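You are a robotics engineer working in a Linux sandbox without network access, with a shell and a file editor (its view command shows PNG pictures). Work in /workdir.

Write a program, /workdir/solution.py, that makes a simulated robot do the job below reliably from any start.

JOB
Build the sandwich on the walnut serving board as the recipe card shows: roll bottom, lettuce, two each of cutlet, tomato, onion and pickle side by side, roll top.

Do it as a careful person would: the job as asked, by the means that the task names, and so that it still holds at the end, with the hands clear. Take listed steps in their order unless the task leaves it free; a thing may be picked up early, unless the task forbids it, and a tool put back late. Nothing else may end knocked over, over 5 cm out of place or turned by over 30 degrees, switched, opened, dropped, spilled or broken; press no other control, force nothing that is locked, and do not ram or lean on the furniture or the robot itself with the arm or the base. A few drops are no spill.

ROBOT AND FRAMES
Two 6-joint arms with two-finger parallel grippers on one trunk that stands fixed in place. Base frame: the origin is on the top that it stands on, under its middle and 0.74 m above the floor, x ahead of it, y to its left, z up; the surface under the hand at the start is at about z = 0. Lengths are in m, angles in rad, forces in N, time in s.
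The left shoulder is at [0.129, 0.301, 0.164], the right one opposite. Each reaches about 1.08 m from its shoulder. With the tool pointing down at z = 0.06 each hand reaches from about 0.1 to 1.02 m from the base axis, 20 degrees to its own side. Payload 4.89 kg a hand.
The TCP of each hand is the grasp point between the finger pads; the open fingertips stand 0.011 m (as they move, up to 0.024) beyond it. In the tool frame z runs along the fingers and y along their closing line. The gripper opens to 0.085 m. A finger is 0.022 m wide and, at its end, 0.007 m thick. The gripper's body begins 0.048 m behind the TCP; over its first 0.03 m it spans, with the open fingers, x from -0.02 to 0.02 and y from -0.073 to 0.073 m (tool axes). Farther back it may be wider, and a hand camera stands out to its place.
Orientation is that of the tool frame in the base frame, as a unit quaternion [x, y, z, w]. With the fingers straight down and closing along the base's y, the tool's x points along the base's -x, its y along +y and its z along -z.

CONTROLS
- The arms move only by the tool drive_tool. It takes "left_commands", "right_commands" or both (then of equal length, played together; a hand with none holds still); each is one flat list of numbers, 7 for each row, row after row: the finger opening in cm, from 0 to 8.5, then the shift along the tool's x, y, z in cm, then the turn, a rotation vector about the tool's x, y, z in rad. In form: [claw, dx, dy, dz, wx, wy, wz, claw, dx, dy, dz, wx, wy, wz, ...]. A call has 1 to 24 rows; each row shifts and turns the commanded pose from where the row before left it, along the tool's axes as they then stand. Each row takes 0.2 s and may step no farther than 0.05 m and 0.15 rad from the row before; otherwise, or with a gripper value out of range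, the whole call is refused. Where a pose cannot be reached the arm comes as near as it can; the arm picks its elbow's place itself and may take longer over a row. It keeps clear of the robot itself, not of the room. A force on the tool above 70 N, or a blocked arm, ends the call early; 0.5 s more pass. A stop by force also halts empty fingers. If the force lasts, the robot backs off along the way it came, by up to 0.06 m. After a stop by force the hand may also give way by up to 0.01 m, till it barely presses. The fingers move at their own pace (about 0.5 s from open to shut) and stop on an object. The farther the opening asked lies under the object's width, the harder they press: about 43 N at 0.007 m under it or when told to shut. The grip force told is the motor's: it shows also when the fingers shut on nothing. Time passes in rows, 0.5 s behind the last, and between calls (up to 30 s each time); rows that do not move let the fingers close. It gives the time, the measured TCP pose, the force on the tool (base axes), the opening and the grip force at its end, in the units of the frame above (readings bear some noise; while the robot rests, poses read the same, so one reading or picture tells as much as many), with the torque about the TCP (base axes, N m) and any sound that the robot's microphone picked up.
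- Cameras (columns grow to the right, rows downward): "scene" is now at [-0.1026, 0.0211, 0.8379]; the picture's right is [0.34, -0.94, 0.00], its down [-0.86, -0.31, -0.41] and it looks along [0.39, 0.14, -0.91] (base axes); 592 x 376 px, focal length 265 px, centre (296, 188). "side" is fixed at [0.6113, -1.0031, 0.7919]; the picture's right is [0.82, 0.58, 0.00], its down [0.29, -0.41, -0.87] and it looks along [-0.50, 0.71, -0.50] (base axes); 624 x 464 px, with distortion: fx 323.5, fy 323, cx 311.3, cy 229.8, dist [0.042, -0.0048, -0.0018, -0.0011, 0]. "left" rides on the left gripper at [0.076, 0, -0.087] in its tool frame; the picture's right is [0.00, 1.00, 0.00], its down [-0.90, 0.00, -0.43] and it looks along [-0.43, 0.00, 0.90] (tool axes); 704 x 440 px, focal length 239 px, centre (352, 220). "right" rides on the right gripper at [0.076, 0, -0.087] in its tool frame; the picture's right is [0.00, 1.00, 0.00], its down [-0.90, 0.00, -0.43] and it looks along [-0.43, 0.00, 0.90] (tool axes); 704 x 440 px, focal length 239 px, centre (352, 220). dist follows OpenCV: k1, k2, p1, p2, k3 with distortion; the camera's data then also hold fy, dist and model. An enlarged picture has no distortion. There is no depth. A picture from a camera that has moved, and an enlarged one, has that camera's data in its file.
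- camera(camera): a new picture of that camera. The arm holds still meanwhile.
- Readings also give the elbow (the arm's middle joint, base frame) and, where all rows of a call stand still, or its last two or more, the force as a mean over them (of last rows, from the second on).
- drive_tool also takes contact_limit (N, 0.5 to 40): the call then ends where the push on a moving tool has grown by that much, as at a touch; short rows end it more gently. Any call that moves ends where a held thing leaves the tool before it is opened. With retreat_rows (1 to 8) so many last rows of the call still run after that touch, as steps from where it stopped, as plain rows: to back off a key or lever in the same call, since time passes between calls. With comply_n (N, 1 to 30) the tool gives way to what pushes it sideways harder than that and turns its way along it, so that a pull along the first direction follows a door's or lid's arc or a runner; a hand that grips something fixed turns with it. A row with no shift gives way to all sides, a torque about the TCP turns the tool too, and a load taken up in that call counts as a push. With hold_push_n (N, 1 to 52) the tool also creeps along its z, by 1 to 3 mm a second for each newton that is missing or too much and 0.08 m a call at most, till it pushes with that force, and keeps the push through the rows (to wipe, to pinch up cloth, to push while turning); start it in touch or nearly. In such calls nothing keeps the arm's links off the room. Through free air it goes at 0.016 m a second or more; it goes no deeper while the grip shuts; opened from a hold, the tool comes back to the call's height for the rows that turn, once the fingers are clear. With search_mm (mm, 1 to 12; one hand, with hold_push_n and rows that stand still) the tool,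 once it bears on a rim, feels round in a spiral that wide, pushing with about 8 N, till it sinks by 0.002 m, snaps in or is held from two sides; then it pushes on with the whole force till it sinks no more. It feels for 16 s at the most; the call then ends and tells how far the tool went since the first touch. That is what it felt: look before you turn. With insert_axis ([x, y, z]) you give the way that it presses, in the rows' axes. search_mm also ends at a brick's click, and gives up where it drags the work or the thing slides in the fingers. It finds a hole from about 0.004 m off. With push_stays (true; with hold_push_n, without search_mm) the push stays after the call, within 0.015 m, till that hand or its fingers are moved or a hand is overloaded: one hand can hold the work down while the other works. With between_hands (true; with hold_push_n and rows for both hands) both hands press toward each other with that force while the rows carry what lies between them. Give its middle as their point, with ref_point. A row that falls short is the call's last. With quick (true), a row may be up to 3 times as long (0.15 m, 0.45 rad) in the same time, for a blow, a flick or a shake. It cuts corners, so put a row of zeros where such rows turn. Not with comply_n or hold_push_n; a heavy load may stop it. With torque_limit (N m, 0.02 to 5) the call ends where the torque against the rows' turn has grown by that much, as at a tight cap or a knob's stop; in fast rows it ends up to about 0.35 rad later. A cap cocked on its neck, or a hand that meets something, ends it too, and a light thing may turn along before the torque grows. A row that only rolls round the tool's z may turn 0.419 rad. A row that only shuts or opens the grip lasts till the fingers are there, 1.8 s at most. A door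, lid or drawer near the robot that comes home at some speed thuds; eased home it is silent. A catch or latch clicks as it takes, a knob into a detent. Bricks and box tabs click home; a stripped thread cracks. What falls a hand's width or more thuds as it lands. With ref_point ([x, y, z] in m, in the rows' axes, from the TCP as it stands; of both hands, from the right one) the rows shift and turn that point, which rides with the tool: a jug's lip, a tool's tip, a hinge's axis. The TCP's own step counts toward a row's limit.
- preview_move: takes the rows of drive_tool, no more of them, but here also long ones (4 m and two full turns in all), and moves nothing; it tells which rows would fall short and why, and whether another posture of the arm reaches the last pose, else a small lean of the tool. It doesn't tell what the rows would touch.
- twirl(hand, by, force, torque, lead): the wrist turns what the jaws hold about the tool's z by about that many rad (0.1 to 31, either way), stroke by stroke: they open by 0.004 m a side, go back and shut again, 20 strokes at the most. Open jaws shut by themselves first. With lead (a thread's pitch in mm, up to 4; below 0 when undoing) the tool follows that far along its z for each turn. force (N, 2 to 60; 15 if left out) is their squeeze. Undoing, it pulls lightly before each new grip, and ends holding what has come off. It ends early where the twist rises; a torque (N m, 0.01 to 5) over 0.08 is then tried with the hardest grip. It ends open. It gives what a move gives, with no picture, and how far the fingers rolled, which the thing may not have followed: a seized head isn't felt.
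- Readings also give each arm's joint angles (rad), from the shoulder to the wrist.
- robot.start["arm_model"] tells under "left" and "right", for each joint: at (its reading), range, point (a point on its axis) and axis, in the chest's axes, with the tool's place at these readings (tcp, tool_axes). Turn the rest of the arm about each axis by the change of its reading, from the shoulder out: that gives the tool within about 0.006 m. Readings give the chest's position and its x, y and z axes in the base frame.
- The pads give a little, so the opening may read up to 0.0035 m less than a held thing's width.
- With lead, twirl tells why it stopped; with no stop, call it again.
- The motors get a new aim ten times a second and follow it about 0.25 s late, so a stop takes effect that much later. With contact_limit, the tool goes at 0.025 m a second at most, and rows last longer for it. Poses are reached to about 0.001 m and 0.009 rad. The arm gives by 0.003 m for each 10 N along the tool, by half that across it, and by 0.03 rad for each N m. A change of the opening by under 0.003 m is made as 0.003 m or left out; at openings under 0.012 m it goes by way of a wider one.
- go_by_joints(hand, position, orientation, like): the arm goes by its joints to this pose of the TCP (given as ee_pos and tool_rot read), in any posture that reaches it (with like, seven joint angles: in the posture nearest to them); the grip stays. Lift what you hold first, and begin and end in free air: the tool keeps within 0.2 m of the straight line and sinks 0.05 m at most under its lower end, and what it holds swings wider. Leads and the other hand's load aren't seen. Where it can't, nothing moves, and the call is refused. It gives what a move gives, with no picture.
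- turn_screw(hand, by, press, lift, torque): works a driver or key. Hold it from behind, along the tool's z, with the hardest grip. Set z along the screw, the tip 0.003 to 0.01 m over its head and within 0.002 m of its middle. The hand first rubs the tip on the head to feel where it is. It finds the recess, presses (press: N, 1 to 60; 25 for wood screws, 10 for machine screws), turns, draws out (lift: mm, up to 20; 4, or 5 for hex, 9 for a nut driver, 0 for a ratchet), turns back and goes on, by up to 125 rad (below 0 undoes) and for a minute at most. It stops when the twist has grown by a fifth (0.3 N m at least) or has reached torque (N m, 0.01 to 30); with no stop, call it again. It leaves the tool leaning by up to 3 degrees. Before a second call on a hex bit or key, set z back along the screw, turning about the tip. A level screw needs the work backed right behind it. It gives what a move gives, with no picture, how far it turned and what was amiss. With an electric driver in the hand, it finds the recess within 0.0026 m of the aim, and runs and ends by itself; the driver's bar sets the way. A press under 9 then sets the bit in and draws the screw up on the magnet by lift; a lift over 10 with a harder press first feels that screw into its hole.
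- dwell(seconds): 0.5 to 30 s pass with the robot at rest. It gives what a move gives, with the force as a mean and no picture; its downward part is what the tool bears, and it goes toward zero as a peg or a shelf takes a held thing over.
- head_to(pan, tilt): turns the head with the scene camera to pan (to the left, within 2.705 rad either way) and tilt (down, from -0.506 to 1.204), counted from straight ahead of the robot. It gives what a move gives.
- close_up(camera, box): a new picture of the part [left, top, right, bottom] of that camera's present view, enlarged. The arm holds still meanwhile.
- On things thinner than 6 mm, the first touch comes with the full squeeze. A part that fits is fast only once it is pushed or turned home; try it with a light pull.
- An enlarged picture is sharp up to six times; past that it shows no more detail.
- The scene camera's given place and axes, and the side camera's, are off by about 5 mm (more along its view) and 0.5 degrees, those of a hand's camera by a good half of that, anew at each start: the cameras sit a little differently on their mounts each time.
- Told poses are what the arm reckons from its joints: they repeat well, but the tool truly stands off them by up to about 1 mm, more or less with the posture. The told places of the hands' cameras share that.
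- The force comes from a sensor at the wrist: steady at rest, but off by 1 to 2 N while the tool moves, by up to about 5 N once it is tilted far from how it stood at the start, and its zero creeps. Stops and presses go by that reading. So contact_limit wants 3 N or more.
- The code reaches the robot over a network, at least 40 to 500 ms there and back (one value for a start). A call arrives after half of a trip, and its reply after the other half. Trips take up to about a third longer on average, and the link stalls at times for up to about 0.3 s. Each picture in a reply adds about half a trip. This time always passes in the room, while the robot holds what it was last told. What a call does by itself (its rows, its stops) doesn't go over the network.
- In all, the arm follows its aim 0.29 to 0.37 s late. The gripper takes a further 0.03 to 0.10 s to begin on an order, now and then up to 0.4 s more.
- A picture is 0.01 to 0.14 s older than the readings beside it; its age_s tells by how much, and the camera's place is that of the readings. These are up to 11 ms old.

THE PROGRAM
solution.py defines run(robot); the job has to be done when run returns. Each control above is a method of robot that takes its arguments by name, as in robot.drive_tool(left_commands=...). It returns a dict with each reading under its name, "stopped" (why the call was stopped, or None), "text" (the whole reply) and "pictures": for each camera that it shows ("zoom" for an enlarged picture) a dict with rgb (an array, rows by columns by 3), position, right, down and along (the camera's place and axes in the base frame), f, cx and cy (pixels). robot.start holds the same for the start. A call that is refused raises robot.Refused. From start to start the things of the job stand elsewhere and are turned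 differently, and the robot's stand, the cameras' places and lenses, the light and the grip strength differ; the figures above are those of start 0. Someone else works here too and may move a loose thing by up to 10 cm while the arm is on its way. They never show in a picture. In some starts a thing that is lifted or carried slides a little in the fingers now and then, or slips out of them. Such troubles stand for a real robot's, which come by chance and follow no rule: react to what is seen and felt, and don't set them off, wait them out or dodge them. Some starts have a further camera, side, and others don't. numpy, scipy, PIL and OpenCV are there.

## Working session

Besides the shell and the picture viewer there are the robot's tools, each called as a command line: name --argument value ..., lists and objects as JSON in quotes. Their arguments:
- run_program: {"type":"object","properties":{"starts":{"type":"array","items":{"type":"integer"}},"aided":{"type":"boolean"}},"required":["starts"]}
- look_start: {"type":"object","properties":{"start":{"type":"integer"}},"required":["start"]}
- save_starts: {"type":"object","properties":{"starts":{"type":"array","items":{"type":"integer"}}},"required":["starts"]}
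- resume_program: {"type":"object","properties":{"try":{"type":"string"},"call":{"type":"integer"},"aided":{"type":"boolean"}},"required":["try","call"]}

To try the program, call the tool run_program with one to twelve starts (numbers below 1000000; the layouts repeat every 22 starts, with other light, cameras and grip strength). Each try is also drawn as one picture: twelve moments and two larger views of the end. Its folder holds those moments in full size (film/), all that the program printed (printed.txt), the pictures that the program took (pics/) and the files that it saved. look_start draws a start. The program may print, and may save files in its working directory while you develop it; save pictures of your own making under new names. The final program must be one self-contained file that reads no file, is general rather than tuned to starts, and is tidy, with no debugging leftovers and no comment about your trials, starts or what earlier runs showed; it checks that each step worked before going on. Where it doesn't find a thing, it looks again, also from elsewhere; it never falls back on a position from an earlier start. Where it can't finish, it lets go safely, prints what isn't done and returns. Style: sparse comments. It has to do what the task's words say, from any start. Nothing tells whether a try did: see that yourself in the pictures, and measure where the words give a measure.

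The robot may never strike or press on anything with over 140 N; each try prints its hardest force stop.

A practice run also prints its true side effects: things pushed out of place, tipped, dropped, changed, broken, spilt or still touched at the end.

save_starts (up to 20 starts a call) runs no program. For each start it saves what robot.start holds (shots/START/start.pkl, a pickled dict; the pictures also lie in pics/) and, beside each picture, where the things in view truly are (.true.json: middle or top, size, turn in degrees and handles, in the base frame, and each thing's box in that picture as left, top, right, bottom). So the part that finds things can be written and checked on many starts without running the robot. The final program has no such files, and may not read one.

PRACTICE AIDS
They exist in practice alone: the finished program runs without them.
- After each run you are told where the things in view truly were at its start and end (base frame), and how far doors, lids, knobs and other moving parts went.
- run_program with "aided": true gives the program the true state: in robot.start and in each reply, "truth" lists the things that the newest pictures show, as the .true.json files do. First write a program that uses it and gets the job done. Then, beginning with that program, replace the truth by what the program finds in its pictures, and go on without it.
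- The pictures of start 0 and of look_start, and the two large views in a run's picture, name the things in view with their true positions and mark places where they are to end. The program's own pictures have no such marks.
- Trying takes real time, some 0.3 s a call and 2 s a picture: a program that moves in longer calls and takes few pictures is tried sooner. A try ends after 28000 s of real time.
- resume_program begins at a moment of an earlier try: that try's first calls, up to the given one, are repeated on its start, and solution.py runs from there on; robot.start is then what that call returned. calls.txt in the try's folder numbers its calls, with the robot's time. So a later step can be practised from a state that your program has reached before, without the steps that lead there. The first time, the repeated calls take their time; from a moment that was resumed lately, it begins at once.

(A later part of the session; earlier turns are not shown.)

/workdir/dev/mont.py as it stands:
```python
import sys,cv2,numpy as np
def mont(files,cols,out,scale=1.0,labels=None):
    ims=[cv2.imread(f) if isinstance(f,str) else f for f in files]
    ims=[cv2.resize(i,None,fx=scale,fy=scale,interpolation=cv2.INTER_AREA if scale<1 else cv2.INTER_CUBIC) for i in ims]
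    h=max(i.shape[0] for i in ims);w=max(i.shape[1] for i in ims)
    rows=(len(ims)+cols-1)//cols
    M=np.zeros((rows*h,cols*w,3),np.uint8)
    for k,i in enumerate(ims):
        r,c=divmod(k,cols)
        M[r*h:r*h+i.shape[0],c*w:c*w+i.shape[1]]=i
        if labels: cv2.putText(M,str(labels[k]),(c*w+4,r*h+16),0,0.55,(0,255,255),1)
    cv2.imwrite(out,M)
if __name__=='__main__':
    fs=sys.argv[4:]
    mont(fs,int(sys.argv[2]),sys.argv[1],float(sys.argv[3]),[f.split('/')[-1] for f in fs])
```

```bash
cd /workdir; cat src/d_arm.py src/e_grasp.py
```

```text
class Arm:
    """One arm with its gripper and its camera."""

    def __init__(self, robot, side):
        self.robot, self.side = robot, side
        self.sign = 1 if side == "left" else -1
        self.base = np.array(robot.start["arm_model"][side]["point"][0][:2])
        self.opening = FULL_OPENING
        self.read(robot.start)
        self.seat = self.pose.inverse() @ told_place(robot.start["pictures"][side])
        self.mount_errors = []
        self.gain = np.ones(3, np.float32)
        self.load = self.taken_at = None
        self.trail = [self.pose]

    def read(self, reply):
        side = self.side
        self.pose = Pose(np.array(reply[side + "_ee_pos"]), Rotation.from_quat(reply[side + "_tool_rot"]).as_matrix())
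        self.width = reply[side + "_gripper_width"]
        self.grip_force = reply[side + "_grasp_force"]

    def look(self, focus=None):
        """A picture, enlarged round the piece in focus if that is small."""
        picture = self.robot.camera(camera=self.side)["pictures"][self.side]
        gain = table_gain(picture["rgb"])
        self.gain = self.gain if gain is None else gain
        if self.opening == FULL_OPENING and len(self.mount_errors) < 9:
            self.mount_errors.append(mount_error(View(picture, self.seat, np.zeros(3), self.width, self.gain)))
        setting = (self.seat, np.median(self.mount_errors, axis=0), self.width, self.gain)
        view = View(picture, *setting)
        if focus is None:
            return view
        size = np.array(view.grey.shape[::-1])
        half = size / size[1] * (focus.kind.length / 2 + 0.045) * view.scale(focus.pose.p)
        if half[1] > 0.35 * size[1]:
            return view
        middle = np.clip(view.project(focus.pose.p), half, size - half)
        reply = self.robot.close_up(camera=self.side, box=[float(edge) for edge in (*(middle - half), *(middle + half))])
        return View(reply["pictures"]["zoom"], *setting)

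    def wrist_place(self, pose):
        return (pose.p - WRIST_TO_TCP * pose.R[:, 2])[:2] - self.base

    def attitude(self, pose):
        """The hand's yaw, unwound to lie within half a turn of the arm's heading, and its lean in that frame."""
        dx, dy = self.wrist_place(pose)
        heading = np.arctan2(dy, dx) + self.sign * np.arcsin(min(1.0, WRIST_OFFSET / np.hypot(dx, dy)))
        lean = lean_of(-pose.R[:, 2])
        yaw = heading + wrap(Pose(pose.p, turn(-lean) @ pose.R @ DOWN).yaw - heading)
        return yaw, yawed(-yaw) @ lean, yaw - heading

    def strain(self, pose):
        """How awkward the pose is for the arm; infinite where it is surely out of reach."""
        radius, twist = np.linalg.norm(self.wrist_place(pose)), abs(self.attitude(pose)[2])
        if not 0.23 < radius < 0.93 or twist > 2.85:
            return np.inf
        return 0.1 * twist + 15 * max(0.0, 0.28 - radius) + 8 * max(0.0, radius - 0.86)

    def sweep(self, start, end, floor):
        """Poses from start to end that take the wrist round the front of the arm's base, no lower than floor(xy)."""
        (yaw0, lean0, _), (yaw1, lean1, _) = self.attitude(start), self.attitude(end)
        keep_out = 0.31 if apart(start.p, end.p) > 0.12 or abs(yaw1 - yaw0) > 0.3 else 0.0
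        x, y = np.linspace(*(xy * max(1.0, keep_out / np.linalg.norm(xy)) for xy in map(self.wrist_place, (start, end))), 60).T
        x = np.where(np.abs(y) < keep_out, np.maximum(x, np.sqrt(np.abs(keep_out ** 2 - y ** 2))), x)
        marks = np.concatenate([[0], np.cumsum(np.hypot(np.diff(x), np.diff(y)))])
        poses = [start.at_height(max(start.p[2], floor(start.p[:2])))]
        for s in np.linspace(0, 1, 1 + int(np.clip(max(marks[-1] / 0.06, abs(yaw1 - yaw0) / 0.5), 1, 6))):
            R = yawed((1 - s) * yaw0 + s * yaw1) @ turn((1 - s) * lean0 + s * lean1) @ DOWN
            xy = self.base + [np.interp(s * marks[-1], marks, values) for values in (x, y)] + WRIST_TO_TCP * R[:2, 2]
            poses.append(Pose(np.array([*xy, max((1 - s) * start.p[2] + s * end.p[2], floor(xy))]), R))
        poses += [end.at_height(max(end.p[2], floor(end.p[:2]))), end]
        return [b for a, b in zip([start] + poses, poses) if b is end or not a.is_near(b, 1e-4, 1e-3)]

    def commands(self, poses):
        rows, last = [], self.pose
        for pose in poses:
            step = last.inverse() @ pose
            rows += [self.opening * 100, *(step.p * 100), *turn_of(step.R)]
            last = pose
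        return {self.side + "_commands": [float(value) for value in rows]}

    def reaches(self, poses):
        try:
            reply = self.robot.preview_move(**self.commands(poses))
        except self.robot.Refused:
            return False
        return "fall short" not in reply["text"]

    def rows(self, poses, speed):
        """The way through the poses in even steps, eased in and out."""
        poses = [self.pose] + list(poses)
        steps = [a.inverse() @ b for a, b in zip(poses, poses[1:])]
        costs = [max(np.linalg.norm(s.p) / (0.2 * speed), np.linalg.norm(turn_of(s.R)) / 0.13, 1e-6) for s in steps]
        marks = np.concatenate([[0], np.cumsum(costs)])
        pace = np.ones(int(np.ceil(marks[-1])) + 1)
        pace[[0, -1]] = 0.5
        rows = []
        for mark in np.cumsum(pace) / pace.sum() * marks[-1]:
            i = min(np.searchsorted(marks, mark), len(steps)) - 1
            s = (mark - marks[i]) / costs[i]
            rows.append(poses[i] @ Pose(steps[i].p * s, turn(turn_of(steps[i].R) * s)))
        return rows

    def follow(self, poses, speed=0.2, **options):
        """Drives through the poses. Returns why it stopped early, or None."""
        rows, lags = self.rows(poses, speed) + [poses[-1]], 0
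        while rows:
            size = int(np.ceil(len(rows) / np.ceil(len(rows) / 24)))
            reply = self.robot.drive_tool(**self.commands(rows[:size]), **options)
            self.read(reply)
            if reply["stopped"]:
                return reply["stopped"]
            if self.pose.is_near(rows[size - 1], 0.004, 0.02):
                rows = rows[size:]
                continue
            lags += 1
            if lags > 2:
                return "the arm fell short"
            passed = int(np.argmin([np.linalg.norm(row.p - self.pose.p) + 0.1 * np.linalg.norm(row.R - self.pose.R)
                                    for row in rows[:size]]))
            rows = self.rows(rows[passed:], speed)
        self.trail += poses
        return None

    def feel_down(self, goal, speed=0.008):
        """Creeps to the goal. Returns how far from it something was touched, or None."""
        if self.follow([goal], speed, contact_limit=3.0):
            return np.linalg.norm(self.pose.p - goal.p)
        return None

    def set_opening(self, opening):
        self.opening = min(opening, FULL_OPENING)
        self.read(self.robot.drive_tool(**self.commands([self.pose])))

    def slide_shut(self, opening):
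        """Closes the fingers with their tips sliding over what they stand on."""
        openings, rows = np.linspace(self.opening, opening, 13), []
        for wide, narrow in zip(openings, openings[1:]):
            for rise in (fingertip(narrow) - fingertip(wide), 0.0):
                rows += [float(narrow * 100), 0.0, 0.0, float(-rise * 100), 0.0, 0.0, 0.0]
        self.opening = opening
        self.read(self.robot.drive_tool(**{self.side + "_commands": rows}, hold_push_n=4.0))

    def drag(self, shift):
        """Slides what the fingertips rest on, with a light push on it."""
        goal = self.pose.p + shift
        for _ in range(3):
            rest = (goal - self.pose.p) * [1, 1, 0]
            if np.linalg.norm(rest) > 0.008:
                steps = [self.pose.shifted(rest * share) for share in np.linspace(0, 1, 17)[1:]]
                self.read(self.robot.drive_tool(**self.commands(steps), hold_push_n=4.0))

    def holds_with(self, force):
        """Whether the grip has this force; where one reading leaves a doubt, by the mean of four."""
        readings = [self.grip_force]
        while len(readings) < 4 and abs(np.mean(readings) - force) < 0.7 / len(readings):
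            self.read(self.robot.dwell(seconds=0.5))
            readings.append(self.grip_force)
        return np.mean(readings) >= force

    def grip(self, kind):
        """Closes on a piece, and anew a little farther each time, till it is held lightly."""
        wide = self.opening
        for more in (0.0, 0.1, 0.2, 0.35, 0.55, 0.8, 1.2):
            if more:
                self.set_opening(wide)
            self.set_opening(kind.width - kind.squeeze * (1 + more))
            if not kind.hold or self.holds_with(kind.hold):
                return
        raise Trouble(f"the fingers didn't get hold of the {kind.name}")


DRAG = 0.04
PITCHES = np.radians([0, 8, -8, 16, -16, 24, -24, 32, -32])
COLOUR_HEIGHTS = {"white": 0.006, "other": 0.013, "walnut": 0.016, "crumb": 0.020, "crust": 0.026, "cutlet": 0.029,
                  "lettuce": 0.020, "tomato": 0.015, "onion": 0.015, "pickle": 0.015}


@dataclass(frozen=True, eq=False)
class Grasp:
    pose: Pose
    opening: float
    cost: float
    pull: tuple = (0.0, 0.0, 0.0)


def clutter(frame, xs, ys, views):
    """The share of this patch of the frame's floor that higher things seem to take up."""
    points = frame.apply(box(np.linspace(*xs, 8), np.linspace(*ys, 8), [0.004]))
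    higher = [name for name, height in COLOUR_HEIGHTS.items() if height > points[:, 2].mean() - 0.0015]
    return min(sum(sample(view.colours[name], view.project(points), 0.0).mean() for name in higher) for view in views)


def crowding(frame, kind, opening, views):
    """How little room the open fingers have beside a piece's underside."""
    out = np.array([kind.width / 2 + 0.004, opening / 2 + FINGER_THICKNESS + 0.006])
    return 4 * max(clutter(frame, (-0.014, 0.014), side * out, views) for side in (-1, 1))


def grasps(piece, views):
    """Ways to take the piece across its width, with the hand pitched or not."""
    kind = piece.kind
    closed = kind.width - kind.squeeze
    for spin in np.linspace(0, 2 * np.pi, 24 if kind.is_round else 2, endpoint=False):
        frame = piece.pose @ level(0, 0, -kind.height / 2, spin)
        openings = [min(kind.width + spare, FULL_OPENING) for spare in (0.016, 0.009)]
        cost, opening = min((crowding(frame, kind, opening, views) + extra, opening)
                            for opening, extra in zip(openings, (0.0, 0.5)))
        for pitch in PITCHES:
            slope, depth = max(np.tan(abs(pitch)), 1e-6), 0.35 * kind.height
            pad_middle = (min(depth / slope, 2 * FINGER_HALF_WIDTH / np.cos(pitch) - depth * slope) - depth * slope) / 2
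            tip = [-np.sign(pitch) * (FINGER_HALF_WIDTH * np.cos(pitch) - pad_middle), 0,
                   kind.tips + FINGER_HALF_WIDTH * abs(np.sin(pitch))]
            pose = frame @ Pose(np.array(tip), turn([0, pitch, 0]) @ DOWN) @ level(0, 0, -fingertip(closed))
            lowest = pose.apply(np.vstack([tip_corners(opening), tip_corners(closed)]))[:, 2].min()
            lift = max(0.0, 0.001 - lowest) / frame.R[2, 2]
            yield Grasp(pose.shifted(frame.R[:, 2] * lift), opening, cost + 150 * lift + 3 * abs(pitch))


def drags(piece, views):
    """Ways to set the nearly shut fingers on top of the piece and drag it downhill or to free ground."""
    opening, normal = 0.014, piece.pose.R[:, 2]
    top = piece.pose.p + normal * piece.kind.height / 2
    for heading in np.linspace(0, 2 * np.pi, 12, endpoint=False):
        frame = level(*piece.pose.p[:2], max(0.0, piece.points[:, 2].min()), heading)
        half_x, half_y, _ = np.abs(frame.inverse().apply(piece.points)).max(axis=0)
        behind = clutter(frame, (-half_x - 0.025, -half_x - 0.004), (-half_y, half_y), views)
        ahead = clutter(frame, (half_x + 0.004, half_x + DRAG + 0.01), (-half_y - 0.015, half_y + 0.015), views)
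        cost = 1.0 + 3 * ahead - behind - 2 * normal @ frame.R[:, 0]
        for spin, pitch in product(np.arange(4) * np.pi / 2, PITCHES[::2]):
            tip = level(*top, heading + spin).shifted(UP * FINGER_HALF_WIDTH * abs(np.sin(pitch))) @ leaning(0, pitch)
            yield Grasp(tip @ hand_down(0, 0, fingertip(opening)), opening, cost + 3 * abs(pitch), DRAG * frame.R[:, 0])
```

```bash
cd /workdir; cat src/f_cook.py
```

```text
class Cook:
    """Builds the sandwich layer by layer, checking each piece in pictures before it takes the next."""

    def __init__(self, robot):
        self.arms = [Arm(robot, "left"), Arm(robot, "right")]
        self.card = self.board = None
        self.axis = level(0, 0, 0)      # the sandwich in the board's frame
        self.layers = []                # the kinds of the finished layers
        self.filled = []                # the places taken in the layer being laid
        self.laid = set()               # the places of that layer where a piece was let go
        self.tried = []                 # the grasps that failed in that layer
        self.sightings = []
        self.hemmed_in = None           # a piece from which something kept the fingers
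        self.setbacks = self.misfits = self.doubts = 0

    @property
    def height(self):
        return BOARD.height + sum(kind.height for kind in self.layers)

    def slot(self, kind, offset):
        place = self.board.pose @ self.axis @ level(offset, 0, 0)
        return Piece(kind, place.at_height(self.height + kind.height / 2))

    def stack(self):
        """Corner points of a hull round the sandwich so far."""
        top = self.height + max([piece.kind.height for piece in self.filled], default=0.0)
        corners = [box((-0.095, 0.095), (-0.04, 0.04), (BOARD.height, min(top, 0.04))), box((-0.09, 0.09), (-0.03, 0.03), [top])]
        return (self.board.pose @ self.axis).at_height(0).apply(np.vstack(corners))

    def from_stack(self, points):
        """How far the points lie beside and above the sandwich."""
        local = np.abs((self.board.pose @ self.axis).inverse().apply(points)[:, :2]) - [0.095, 0.04]
        return np.linalg.norm(np.maximum(local, 0), axis=1), points[:, 2] - self.stack()[:, 2].max()

    # Moving

    def is_clear(self, pose, opening, margin=0.012):
        bulk = pose.apply(hand_bulk(opening))
        if self.board and np.max(self.from_stack(bulk), axis=0).min() < margin:
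            return False
        points = np.vstack([bulk, pose.apply(tip_corners(opening))])
        return bulk[:, 2].min() > 0.028 and (self.card is None or self.card.gap(points) > margin)

    def floor(self, arm, xy):
        """The least height at which the hand may travel over this place."""
        if self.board is None:
            return 0.36 if self.card is None else 0.16
        hang, radius = 0.035, 0.08
        if arm.load:
            hang += arm.load.kind.sag
            radius = max(radius, arm.load.kind.length / 2 + 0.02)
        beside, above = self.from_stack(np.array([[*xy, 0.0]]))
        return hang + max(0.042 if arm.load else 0.06, 0.008 - above[0] - 0.5 * max(0.0, beside[0] - radius))

    def route(self, arm, goal, beyond=()):
        """A way to the goal that the arm can go and that clears the card, or None."""
        def floor(xy):
            return self.floor(arm, xy)

        middle = Pose(np.array([0.33, (arm.pose.p[1] + goal.p[1]) / 2, max(arm.pose.p[2], goal.p[2])]), goal.R)
        plans = [([], [arm.pose, goal]), ([], [arm.pose, middle, goal])]
        if self.is_tight(arm.pose):
            back = self.way_back(arm)
            plans.append((back, [back[-1], goal]))
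        for lead, stops in plans:
            way = lead + [pose for a, b in zip(stops, stops[1:]) for pose in arm.sweep(a, b, floor)]
            if self.clears_card(arm, way) and arm.reaches(way + list(beyond)):
                return way
        return None

    def is_tight(self, pose):
        """Whether the hand is close to the robot's mast or to an arm's base."""
        return min(apart(pose.p, place) for place in [(0, 0)] + [arm.base for arm in self.arms]) < 0.28

    def way_back(self, arm):
        """The way by which the hand came into a tight place, backwards."""
        way = []
        for pose in arm.trail[::-1]:
            pose = pose.at_height(max(pose.p[2], self.floor(arm, pose.p[:2])))
            if not way or not pose.is_near(way[-1], 0.04, 0.2):
                way.append(pose)
            if len(way) > 8 or not self.is_tight(pose):
                break
        return way

    def clears_card(self, arm, way):
        if self.card is None:
            return True
        points = np.vstack([hand_bulk(arm.opening), tip_corners(arm.opening)] + ([arm.load.points] if arm.load else []))
        least = min(0.012, self.card.gap(arm.pose.apply(points)) - 0.002)
        return all(self.card.gap(pose.apply(points)) > least for pose in arm.rows(way, 0.1))

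    def go(self, arm, goal):
        way = self.route(arm, goal)
        if way is None:
            raise Trouble(f"the {arm.side} arm has no way to where it is needed")
        self.travel(arm, way)

    @staticmethod
    def travel(arm, way):
        stop = arm.follow(way)
        if stop:
            raise Trouble(f"the {arm.side} arm was stopped: {stop}")

    def park(self, arm, ahead=False):
        """Puts the arm aside, or high ahead of its base, which turns its shoulder the other way."""
        goal = hand_down(0.40, 0.286 * arm.sign, 0.64) if ahead else hand_down(0.16, 0.76 * arm.sign, 0.36, 1.2 * arm.sign)
        if np.linalg.norm(arm.pose.p - goal.p) < 0.01:
            return
        other = self.other(arm)
        if arm is not self.arm and apart(other.pose.p, arm.base) < 0.45:
            xy = [0.33, 0.05 * other.sign]
            self.go(other, Pose(np.array([*xy, self.floor(other, xy)]), other.pose.R))
        self.go(arm, goal)

    def other(self, arm):
        return self.arms[arm is self.arms[0]]

    def use(self, arm, other_ahead=False):
        self.park(self.other(arm), other_ahead)
        self.arm = arm
        return arm

    def parkings(self, arm, point):
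        """Whether to park the other arm ahead: first not, then so, where its shoulder may be in the way."""
        return (False, True) if apart(point, self.other(arm).base) < 0.35 else (False,)

    def arms_for(self, point):
        """The arms in the order in which they suit this place; the one at work has a head start."""
        return sorted(self.arms, key=lambda arm: apart(point, arm.base) - 0.25 * (arm is self.arm))

    # Looking

    def surveys(self, arms):
        """Pictures of the whole table, then of the corners that the arms hide in those."""
        for x, y, z, yaw in ((0.27, 0.33, 0.45, 0.0), (0.20, 0.13, 0.30, -1.0), (0.37, 0.42, 0.28, 0.0), (0.28, 0.66, 0.32, 0.8)):
            for arm in arms:
                goal = hand_down(x, y * arm.sign, z, yaw * arm.sign)
                if self.card is None and z < 0.4:
                    goal = goal.at_height(0.4)
                way = self.route(self.use(arm), goal)
                if way:
                    self.travel(arm, way)
                    yield arm.look()

    def remember(self, piece):
        known = [old for old in self.sightings if old.kind is piece.kind and apart(old.pose.p, piece.pose.p) < 0.03]
        if piece.score > 0.45 and all(piece.score > old.score for old in known):
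            self.sightings = [old for old in self.sightings if old not in known] + [piece]

    def note(self, view):
        """Remembers the loose food that a picture of the table shows."""
        without = [self.card.points] + ([self.stack()] if self.layers else [])
        for kind in FOODS:
            if kind not in self.layers:
                for piece in spot(view, kind, 0.7 * kind.height + 0.005, TABLE, without):
                    self.remember(piece)

    def look_pair(self, piece, enlarge=True):
        """Two pictures of the piece from a little apart; from another side after each doubt."""
        height = 0.19 if piece.kind is BOARD else 0.13
        for arm in self.arms_for(piece.pose.p):
            out = piece.pose.p[:2] - self.use(arm).base
            inward = np.arcsin(np.clip((0.26 - np.linalg.norm(out)) / (height + WRIST_TO_TCP), 0.0, 0.5))
            swings = np.roll([0.0, 0.6, -0.6, 1.2, -1.2], -self.doubts)
            for pitch, swing in product((inward, inward + 0.2 if inward else -0.3), swings):
                about = level(*piece.pose.p, np.arctan2(out[1], out[0]) + swing) @ leaning(0, pitch)
                first, second = sorted((about @ hand_down(0.04, side, height) for side in (-0.045, 0.045)),
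                                       key=lambda pose: apart(pose.p, arm.pose.p))
                if all(arm.strain(pose) < np.inf and self.is_clear(pose, FULL_OPENING) for pose in (first, second)):
                    way = self.route(arm, first, [second])
                    if way:
                        views = []
                        for leg in (way, [second]):
                            self.travel(arm, leg)
                            views.append(arm.look(piece if enlarge else None))
                        return views
        raise Trouble(f"neither arm can get a look at the {piece.kind.name}")

    def look_past_glare(self, piece, views):
        """A further picture from round about the piece, away from the first of the views, which has the worst glare."""
        arm = self.arm
        about = Pose(piece.pose.p, views[-1].tool.R @ DOWN)
        poses = [about @ leaning(roll, pitch) @ about.inverse() @ view.tool
                 for view in views for roll, pitch in ((0.4, 0), (-0.4, 0), (0, 0.4), (0, -0.4))]
        for pose in sorted(poses, key=lambda pose: pose.tilt / 8 - np.linalg.norm(pose.p - views[0].tool.p)):
            if (min(np.linalg.norm(pose.p - view.tool.p) for view in views) > 0.045 and pose.tilt < 0.7
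                    and arm.strain(pose) < np.inf and self.is_clear(pose, FULL_OPENING)):
                way = self.route(arm, pose)
                if way:
                    self.travel(arm, way)
                    return arm.look(piece)
        return None

    def inspect(self, guess, without):
        """The exact pose of the piece near the guess, or None, and the two pictures that show it best."""
        def clarity(view):
            return found[view].score if found[view] else 0.0

        found = {view: spot_near(view, guess, without) for view in self.look_pair(guess)}
        views = sorted(found, key=clarity)
        while guess.kind.is_round and len(views) < 4 and found[views[-1]] and clarity(views[-2]) < 0.7:
            view = self.look_past_glare(found[views[-1]], views)
            if view is None:
                break
            found[view] = spot_near(view, guess, without)
            views = sorted(found, key=clarity)
        views = views[-2:]
        return measure([found[view] for view in views], views, without) if found[views[0]] else None, views

    def get_bearings(self):
        for arm in self.arms:
            self.park(arm)
        views = []
        for view in self.surveys(self.arms[::-1]):
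            views.append(view)
            self.card = find_card(views) if len(views) > 1 else None
            if self.card:
                break
        else:
            raise Trouble("the recipe card wasn't found")
        for view in views:
            self.note(view)
        self.find_board(views[::-1])

    def find_board(self, views=()):
        for view in chain(views, self.surveys(self.arms_for(self.arm.pose.p))):
            for guess in spot(view, BOARD, 0.012, TABLE, [self.card.points]):
                board, _ = self.inspect(guess, [self.card.points])
                if board:
                    turned = self.board is not None and abs(wrap(board.pose.yaw - self.board.pose.yaw)) > np.pi / 2
                    self.board = replace(board, pose=board.pose @ level(0, 0, 0, np.pi * turned))
                    return
        raise Trouble("the serving board wasn't found")

    def see_board(self, views, without=()):
        """The board as these pictures show it, or None if it isn't where it was."""
        board = fit_outline(self.board, views, [0.005, 0.005, 0, 0, 0, 0.03], [self.stack(), *without])
        return board if board.score > 0.6 else None

    def find(self, kind):
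        """A loose piece of this kind, measured from close by, and the pictures of it. Strays on the board come first."""
        for view in chain([None], self.surveys(self.arms_for(self.arm.pose.p))):
            if view:
                self.note(view)
            for guess in sorted((piece for piece in self.sightings if piece.kind is kind), reverse=True,
                                key=lambda piece: piece.score + self.board.covers(piece.pose.p, 0.02)):
                self.sightings.remove(guess)
                piece, views = self.inspect(guess, [self.card.points] + [piece.points for piece in self.filled])
                if piece:
                    return piece, views
                self.doubts += 1
        raise Trouble(f"no loose {kind.name} was found")

    # Handling

    def effort(self, arm, grasp, slot):
        """How ill a grasp suits this arm, which is to carry the piece to the slot."""
        tried = sum(grasp.pose.is_near(old.pose, 0.03, 0.7) for old in self.tried)
        crowded = sum(max(0.0, 0.35 - apart(point, self.other(arm).base)) for point in (grasp.pose.p, slot.pose.p))
        return grasp.cost + arm.strain(grasp.pose) + 0.4 * tried + 0.6 * (arm is not self.arm) + 8 * crowded

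    def approach(self, piece, options, back, slot):
        """Brings a hand to so far back from the best of the grasps that an arm can reach with room to spare."""
        options = [grasp for grasp in options if self.is_clear(grasp.pose, grasp.opening, 0.006)]
        efforts = {arm: {grasp: self.effort(arm, grasp, slot) for grasp in options} for arm in self.arms}
        arms = sorted(self.arms, key=lambda arm: min(efforts[arm].values(), default=0.0))
        for limit, arm in product((3.0, 10.0), arms):
            choice = sorted((grasp for grasp in options if efforts[arm][grasp] < limit), key=efforts[arm].get)
            toward = np.append(self.other(arm).base - piece.pose.p[:2], 0.0)
            room = [yawed(side) @ toward * 0.006 / np.linalg.norm(toward) + UP * z for side, z in ((1, 0), (-1, 0), (-1, 0.07), (1, 0.07))]
            for other_ahead, grasp in product(self.parkings(arm, piece.pose.p), choice[:int(7 * limit)]):
                beyond = [grasp.pose.shifted(by) for by in [grasp.pull] + room]
                way = self.route(self.use(arm, other_ahead), grasp.pose.shifted(back), beyond)
                if way:
                    arm.opening = grasp.opening
                    self.travel(arm, way)
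                    return arm, grasp
        raise Trouble(f"neither arm reaches the {piece.kind.name}")

    def pick(self, piece, views, slot):
        kind, normal = piece.kind, piece.pose.R[:, 2]
        arm, grasp = self.approach(piece, grasps(piece, views), normal * (kind.height + 0.014 + max(0.0, -kind.tips)), slot)
        self.tried.append(grasp)
        freedom = [0.002, 0.002, 0, 0, 0, 0.0 if kind.is_round else 0.02]
        seen = fit_outline(piece, [arm.look()], freedom, reaches=(0.008, 0.004, 0.003))
        if seen.score < 0.4 or seen.miss(piece) > 0.006:
            raise Trouble(f"the {kind.name} is no longer where it was")
        goal = seen.pose @ piece.pose.inverse() @ grasp.pose
        self.travel(arm, [goal.shifted(normal * ((arm.pose.p - goal.p) @ normal - 0.006))])
        short = arm.feel_down(goal)
        if short is not None:
            if short > 0.004:
                self.hemmed_in = piece
                raise Trouble(f"a finger met something beside the {kind.name}")
            self.travel(arm, [arm.pose.shifted(normal * 0.002)])
        arm.grip(kind)
        self.lift(arm, seen)

    def gather(self, leaf, slot):
        """Takes a leaf that lies too flat for its edges to be gripped by pushing it together into a fold."""
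        options = [Grasp(leaf.pose @ hand_down(0, 0, fingertip(FULL_OPENING) - 0.005, flip), FULL_OPENING, 0.0)
                   for flip in (0, np.pi)]
        arm, grasp = self.approach(leaf, options, UP * 0.015, slot)
        if not 0.002 < (arm.feel_down(grasp.pose) or 0.0) < 0.008:
            self.hemmed_in = leaf
            raise Trouble(f"the fingers found no footing beside the {leaf.kind.name}")
        arm.slide_shut(0.019)
        self.lift(arm, leaf)

    def lift(self, arm, piece):
        arm.load = replace(piece, pose=arm.pose.inverse() @ piece.pose)
        arm.taken_at = arm.pose
        self.carry(arm, [arm.pose.shifted(piece.pose.R[:, 2] * (0.02 + piece.kind.sag))], 0.05)

    def free(self, piece, views, slot):
        """Drags a piece gently away from what it leans on or lies against."""
        self.hemmed_in = None
        arm, hold = self.approach(piece, drags(piece, views), UP * 0.025, slot)
        self.tried.append(hold)
        self.travel(arm, [hold.pose.shifted(UP * 0.01)])
        if arm.feel_down(hold.pose.shifted(UP * -0.006), 0.004) is not None:
            arm.drag(hold.pull)
        self.release(arm)
        self.remember(replace(piece, pose=piece.pose.shifted(0.8 * hold.pull)))

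    def carry(self, arm, way, speed=0.12):
        stop = arm.follow(way, speed)
        if stop or arm.grip_force < 0.4 * arm.load.kind.hold:
            self.check_load(arm)
        return not stop

    def check_load(self, arm):
        """Finds the held piece in a picture. Returns that picture."""
        kind, view = arm.load.kind, arm.look()
        held = replace(arm.load, pose=view.tool @ arm.load.pose)
        between = view.share(kind.looks)[view.covered([held.pose.apply(kind.surface * [0.5, 0.6, 1])])]
        if not (np.mean(between > 0.5) > 0.2 if kind is LETTUCE else arm.holds_with(0.25)):
            arm.load = None
            raise Trouble(f"the {kind.name} slipped from the fingers")
        if kind is not LETTUCE:
            freedom = [0.003, 0.003, 0.001, 0.03, 0.03, 0.0] if kind.is_round else [0.005, 0.001, 0.001, 0.02, 0.05, 0.02]
            held = fit_outline(held, [view], freedom)
            if held.score > 0.5:
                arm.load = replace(held, pose=view.tool.inverse() @ held.pose)
        return view

    def hand_for(self, arm, place):
        """The hand's pose that sets its load down on the place, with the fingertips above what is beneath."""
        pose = place @ arm.load.pose.inverse()
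        lowest = pose.apply(tip_corners(arm.opening))[:, 2].min()
        return pose.shifted(UP * max(0.001, self.height + 0.0015 - lowest))

    def way_to_slot(self, arm, offset):
        """A way that carries the load to over its place, and the turn that the load has there."""
        kind = arm.load.kind
        slot = self.slot(kind, offset).pose
        spins = np.linspace(0, 2 * np.pi, 16 if kind.is_round else 2, endpoint=False)
        goals = [(spin, self.hand_for(arm, slot @ level(0, 0, 0, spin))) for spin in spins]
        goals.sort(key=lambda goal: arm.strain(goal[1]) + 0.1 * abs(arm.attitude(goal[1])[0] - arm.attitude(arm.pose)[0])
                   + 0.4 * abs(goal[1].R[:, 1] @ slot.R[:, 0]))
        for other_ahead, (spin, goal) in product(self.parkings(arm, slot.p), goals):
            if arm.strain(goal) < np.inf and self.is_clear(goal, kind.width + 0.016, 0.003):
                way = self.route(self.use(arm, other_ahead), goal.shifted(UP * (0.018 + kind.sag)), [goal])
                if way:
                    return way, spin
        raise Trouble(f"the {arm.side} arm can't bring the {kind.name} to its place")

    def bring(self, arm, offset):
        for _ in range(5):
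            way, spin = self.way_to_slot(arm, offset)
            if self.carry(arm, way):
                return spin
        raise Trouble(f"the {arm.side} arm was stopped on its way to the board")

    def place(self, offset):
        arm = self.arm
        kind = arm.load.kind
        spin = self.bring(arm, offset)
        view = self.check_load(arm)
        if not self.see_board([view], [view.tool.apply(arm.load.points)]):
            raise Trouble("the board is no longer where it was")
        goal = self.hand_for(arm, self.slot(kind, offset).pose @ level(0, 0, 0, spin))
        self.carry(arm, [goal.shifted(UP * (0.014 + kind.sag))], 0.05)
        arm.feel_down(goal)
        self.release(arm)
        self.laid.add(offset)
        self.tried = []

    def release(self, arm):
        if arm.load:
            arm.set_opening(arm.load.kind.width + 0.016)
            arm.load = None
        elif arm.opening < FULL_OPENING:
            arm.set_opening(arm.opening + 0.01)
        arm.follow([arm.pose.shifted(UP * 0.04)], 0.08)
        arm.opening = FULL_OPENING

    def let_go(self):
        """Puts a piece that is still held back where it was taken, and lifts the hand clear."""
        arm = self.arm
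        if arm.load:
            way = self.route(arm, arm.taken_at.shifted(UP * 0.02))
            if way and not arm.follow(way, 0.12):
                arm.feel_down(arm.taken_at)
            else:
                arm.feel_down(arm.pose.at_height(arm.taken_at.p[2]))
        self.release(arm)

    # Building

    def lies_well(self, piece, offset):
        slot = self.slot(piece.kind, offset)
        play = piece.kind.play * min(2.0, 1 + 0.25 * self.misfits)
        return piece.score > 0.5 and piece.miss(slot) < play and abs(piece.pose.p[2] - slot.pose.p[2]) < 0.006

    def is_caught(self, piece):
        """Whether the piece leans too far sideways to be gripped unharmed, or leaves the fingers no room."""
        return (not piece.kind.is_round and abs(piece.pose.R[2, 1]) > 0.24
                or self.hemmed_in is not None and apart(self.hemmed_in.pose.p, piece.pose.p) < 0.015)

    def check_layer(self, kind, offsets):
        """Looks at the sandwich. Returns the places of this layer that are still to be filled."""
        views = self.look_pair(self.slot(kind, 0.0), enlarge=False)
        board = self.see_board(views)
        if board:
            self.board = board
        else:
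            self.find_board()
            views = self.look_pair(self.slot(kind, 0.0), enlarge=False)
        self.filled, empty = [], []
        for offset in offsets:
            piece = fit_outline(self.slot(kind, offset), views, [0.01, 0.01, 0.005, 0.1, 0.1, 0.0 if kind.is_round else 0.1])
            if self.lies_well(piece, offset) and any(is_its_colour(piece, view) for view in views):
                self.filled.append(piece)
            else:
                empty.append(offset)
        plan = Plan.round_about(self.board.pose.p, 0.2)
        without = [self.card.points] + [piece.points for piece in self.filled]
        for view, z in product(views, (self.height, BOARD.height)) if empty else ():
            for piece in spot(view, kind, z + kind.height / 2, plan, without):
                if self.board.covers(piece.pose.p, 0.02):
                    self.remember(piece)
        for offset in self.laid.intersection(empty):
            self.remember(replace(self.slot(kind, offset), score=1.0))
            self.misfits += 1
        self.laid.difference_update(empty)
        return empty

    def lay(self, kind, offsets):
        empty, self.setbacks, self.misfits, self.doubts = list(offsets), 0, 0, 0
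        while empty:
            if self.setbacks > 11:
                raise Trouble(f"the {kind.name} couldn't be laid")
            piece, views = self.find(kind)
            offset = min(empty, key=lambda offset: apart(self.slot(kind, offset).pose.p, piece.pose.p))
            if self.lies_well(piece, offset):
                self.filled.append(piece)
                self.laid.add(offset)
                empty.remove(offset)
                continue
            slot = self.slot(kind, offset)
            try:
                if self.is_caught(piece):
                    self.setbacks += 1
                    self.free(piece, views, slot)
                    continue
                if kind is LETTUCE and piece.pose.p[2] < 0.015:
                    self.gather(piece, slot)
                else:
                    self.pick(piece, views, slot)
                self.place(offset)
            except Trouble as trouble:
                print(f"Trying again: {trouble}.")
                self.let_go()
                self.remember(piece)
            before, empty = empty, self.check_layer(kind, offsets)
            if len(empty) >= len(before):
                self.setbacks += 1
                self.doubts += 1
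        if kind is ROLL_BOTTOM:
            roll = self.board.pose.inverse() @ self.filled[0].pose
            self.axis = level(*roll.p[:2], 0, roll.yaw)
        self.layers.append(kind)
        self.filled, self.laid = [], set()

    def build(self):
        self.get_bearings()
        for kind, offsets in RECIPE:
            self.lay(kind, offsets)

    def stand_back(self):
        if self.arm.load:
            self.let_go()
        for arm in self.arms_for(self.arm.pose.p):
            self.park(arm)


def run(robot):
    cook = Cook(robot)
    for step in (cook.build, cook.stand_back):
        try:
            step()
        except (Trouble, robot.Refused) as trouble:
            print(f"Stopped: {trouble}.")
    missing = [kind.name for kind, _ in RECIPE if kind not in cook.layers]
    print("Not done: " + ", ".join(missing) + "." if missing else "The sandwich is built.")
```

```bash
cd /workdir; cat dev/t6.py; cat dev/lib.py; cat dev/ed.py; cat dev/lg.sh; grep -n "def shove" -A32 old/src4/f_cook.py; grep -n "def shoves" -A25 old/src4/e_grasp.py; nproc
```

```text
exec(open('/workdir/dev/lib.py').read())
R=Run('/workdir/runs/025_start20'); vs=[R.view(63),R.view(65)]
first=[unpk(e['r']) for e in R.events if e['views']==[60,61] and e['r'][0]=='cutlet' and e['r'][3]>.5][0]
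g=Piece(CUTLET,level(0.386,0.069,0.024))
t0=time.time()
f=[spot_near(v,g,[first.points],True) for v in vs]; print([(p.pose.p.round(3),round(p.score,2),p.pose.yaw) for p in f])
p=measure(f,vs,[first.points],True); print(p.pose.p,np.degrees(p.pose.tilt),p.score,time.time()-t0)
print([ (t['centre'],t.get('tilt')) for t in vs[0].truth if 'cutlet' in t['name']])
ims=[]
for v in vs+[R.view(60),R.view(61)]:
    im=bgr(v); draw(im,v,p); ims.append(im)
mont(ims,2,'/workdir/dev/m1.png',0.7,[1,2,3,4])
for n in (60,61):
    print([(q.pose.p.round(3),round(q.score,2)) for z in (0.045,0.024) for q in spot(R.view(n),CUTLET,z,Plan.round_about(np.array([.35,0]),.2),[first.points],True)])
import sys,glob,os,pickle,json,time
sys.path.insert(0,'/workdir/dev')
from mont import mont
PARTS=sorted(glob.glob('/workdir/src/[a-z]_*.py'))
for _p in PARTS: exec(compile(open(_p).read(),_p,'exec'),globals())
KN={'roll bottom':ROLL_BOTTOM,'roll top':ROLL_TOP,'lettuce leaf':LETTUCE,'fried cutlet':CUTLET,'tomato slice':TOMATO,'red onion slice':ONION,'pickle chip':PICKLE,'walnut serving board':BOARD}
KK={k.name:k for k in KN.values()}; TN={k.name:n for n,k in KN.items()}
def tpose(t):
    if 'yaw' not in t:
        c=np.array(t.get('own_corners') or t['corners'])[:,:2]; c=c-c.mean(0); d=np.linalg.svd(c)[2][0]; return level(*t['centre'],np.arctan2(d[1],d[0]))
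    return level(*t['centre'],np.radians(t['yaw']+(90 if t['name']=='fried cutlet' else 0)))
class Run:
    def __init__(s,run):
        s.run=run=glob.glob(run)[0]; L=pickle.load(open(run+'/log.pkl','rb')); s.V={v['n']:v for v in L['views']}; s.events=L['events']
        s.files=[f for f in sorted(glob.glob(run+'/pics/*.png'),key=lambda f:int(os.path.basename(f).split('_')[0])) if not os.path.basename(f).startswith('000')]
    def pic(s,n):
        f=s.files[n-1]; c=json.load(open(f[:-4]+'.json')); p={k:(np.array(v) if isinstance(v,list) else v) for k,v in c.items()}
        p['rgb']=cv2.imread(f)[:,:,::-1].copy(); return p
    def view(s,n,dm=0):
        v=s.V[n]; w=View(s.pic(n),Pose(*v['seat']),v['mount']+dm,v['opening'],v['gain']); w.truth=v['truth']; w.n=n; return w
def unpk(p): return None if p is None else Piece(KK[p[0]],Pose(p[1],p[2]),p[3])
def truth_of(piece,truth):
    ts=[t for t in truth if t['name']==TN[piece.kind.name]]
    return min(ts,key=lambda t:np.linalg.norm(np.array(t['centre'])-piece.pose.p)) if ts else None
def bgr(view): return np.clip(view.rgb[:,:,::-1]*1.15,0,255).astype(np.uint8).copy()
def draw(im,view,piece,col=(0,255,255)):
    uv=view.project(piece.points); cv2.polylines(im,[(uv[ConvexHull(uv).vertices]*16).astype(np.int32)],True,col,1,cv2.LINE_AA,4)
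def show(run,ns,cols=2,scale=1.0,out='/workdir/dev/m1.png',plain=False):
    R=Run(run) if isinstance(run,str) else run; ims=[]
    for n in ns:
        v=R.view(n); im=bgr(v)
        if not plain:
            for e in R.events:
                if n in e['views'] and e['r']: draw(im,v,unpk(e['r']),(0,255,255) if e['r'][3]>.5 else (0,0,255))
        ims.append(im)
    mont(ims,cols,out,scale,list(ns))
if __name__=='__main__': show('/workdir/runs/'+sys.argv[1],[int(a) for a in sys.argv[2:]],2 if len(sys.argv)<9 else 3,1.0 if len(sys.argv)<9 else .75)
def edit(p,*pairs):
    s=open(p).read()
    for a,b in pairs:
        assert s.count(a)==1,(p,a,s.count(a))
        s=s.replace(a,b)
    open(p,'w').write(s)
def between(p,a,b,new):
    s=open(p).read(); i=s.index(a); j=s.index(b,i) if b else len(s); open(p,'w').write(s[:i]+new+s[j:])
#!/bin/sh
# run from to
awk -v a=$2 -v b=$3 '$1+0>=a && $1+0<=b' /workdir/runs/$1/log.txt | grep -v "in measure\|see_board.*q [01].[089]\|carry True" | sed 's/the commanded pose is now the measured one//; s/fit_outline in //; s/ hand would fall short//' | awk '{k=$2 $3} k==p && $2=="preview:" {n++; next} {if(n)print "      (+" n " previews)"; n=0; p=k; print}' | cut -c1-${4:-170}
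316:    def shove(self, piece, views, slot):
317-        """Pushes a piece gently away from what it leans on or lies against."""
318-        arm, start = self.approach(piece, shoves(piece, views), UP * (0.03 + piece.kind.height), slot)
319-        self.tried.append(start)
320-        self.travel(arm, [start.pose.shifted(UP * 0.024)])
321-        shift = (piece.pose.p - start.pose.apply([0, 0, fingertip(start.opening)])) * [1, 1, 0]
322-        shift *= SHOVE / np.linalg.norm(shift)
323-        if (arm.feel_down(start.pose) or 0.0) < 0.004 or piece.kind is LETTUCE:
324-            arm.follow([arm.pose.shifted(shift)], 0.02, contact_limit=4.0)
325-            arm.follow([arm.pose.shifted(-0.1 * shift)], 0.05)
326-        self.release(arm)
327-        self.remember(replace(piece, pose=piece.pose.shifted(0.7 * shift)))
328-
329-    def carry(self, arm, way, speed=0.12):
330-        stop = arm.follow(way, speed)
331-        if stop or arm.grip_force < 0.25 * arm.load.kind.hold:
332-            self.check_load(arm)
333-        return not stop
334-
335-    def check_load(self, arm):
336-        """Finds the held piece in a picture. Returns that picture."""
337-        kind, view = arm.load.kind, arm.look()
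338-        held = replace(arm.load, pose=view.tool @ arm.load.pose)
339-        between = view.share(kind.looks)[view.covered([held.pose.apply(kind.surface * [0.5, 0.6, 1])])]
340-        if arm.grip_force < 0.25 * kind.hold or (kind is LETTUCE and np.mean(between > 0.5) < 0.2):
341-            arm.load = None
342-            raise Trouble(f"the {kind.name} slipped from the fingers")
343-        if kind is not LETTUCE:
344-            freedom = [0.003, 0.003, 0.001, 0.03, 0.03, 0.0] if kind.is_round else [0.005, 0.001, 0.001, 0.02, 0.05, 0.02]
345-            held = fit_outline(held, [view], freedom)
346-            if held.score > 0.5:
347-                arm.load = replace(held, pose=view.tool.inverse() @ held.pose)
348-        return view
47:def shoves(piece, views):
48-    """Places from which the nearly shut fingers can push the piece, or drag a leaf, to free ground."""
49-    opening, ground = 0.014, max(0.0, piece.points[:, 2].min())
50-    for spin in np.linspace(0, 2 * np.pi, 12 if piece.kind.is_round else 4, endpoint=False):
51-        frame = level(*piece.pose.p[:2], ground, piece.pose.yaw + spin)
52-        half_x, half_y, _ = np.abs(frame.inverse().apply(piece.points)).max(axis=0)
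53-        behind = clutter(frame, (-half_x - 0.03, -half_x - 0.004), (-0.017, 0.017), views)
54-        ahead = clutter(frame, (half_x + 0.004, half_x + SHOVE), (-half_y - 0.01, half_y + 0.01), views)
55-        x, z, cost = (-0.01, -0.01, 1 - behind) if piece.kind is LETTUCE else (-half_x - 0.017, 0.003, 6 * behind)
56-        for flip, pitch in product((0, np.pi), PITCHES[:5]):
57-            tip = level(x, 0, z + FINGER_HALF_WIDTH * abs(np.sin(pitch)), flip) @ leaning(0, pitch)
58-            pose = frame @ tip @ hand_down(0, 0, fingertip(opening))
59-            yield Grasp(pose, opening, cost + 3 * ahead + 3 * abs(pitch))
60-
61-
2
```

```bash
cd /workdir; sed -i "s#^exec(open('/workdir/dev/lib.py').read())#import sys; sys.path.insert(0,'/workdir/dev')\nfrom lib import *#" dev/t6.py; python3 dev/t6.py
```

```text
[(array([0.377, 0.065, 0.024]), np.float32(0.83), np.float64(1.8325957145940461)), (array([0.382, 0.065, 0.024]), np.float32(0.68), np.float64(1.8325957145940461))]
[0.38164926 0.06922651 0.03916601] 63.432323808389015 1.0 1.2437312602996826
[([0.346, 0.043, 0.045], 0), ([0.382, 0.069, 0.04], 61)]
[(array([0.379, 0.065, 0.045]), np.float32(0.93)), (array([0.386, 0.076, 0.024]), np.float32(0.96))]
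[(array([0.379, 0.065, 0.045]), np.float32(0.93)), (array([0.383, 0.069, 0.024]), np.float32(0.92))]
```

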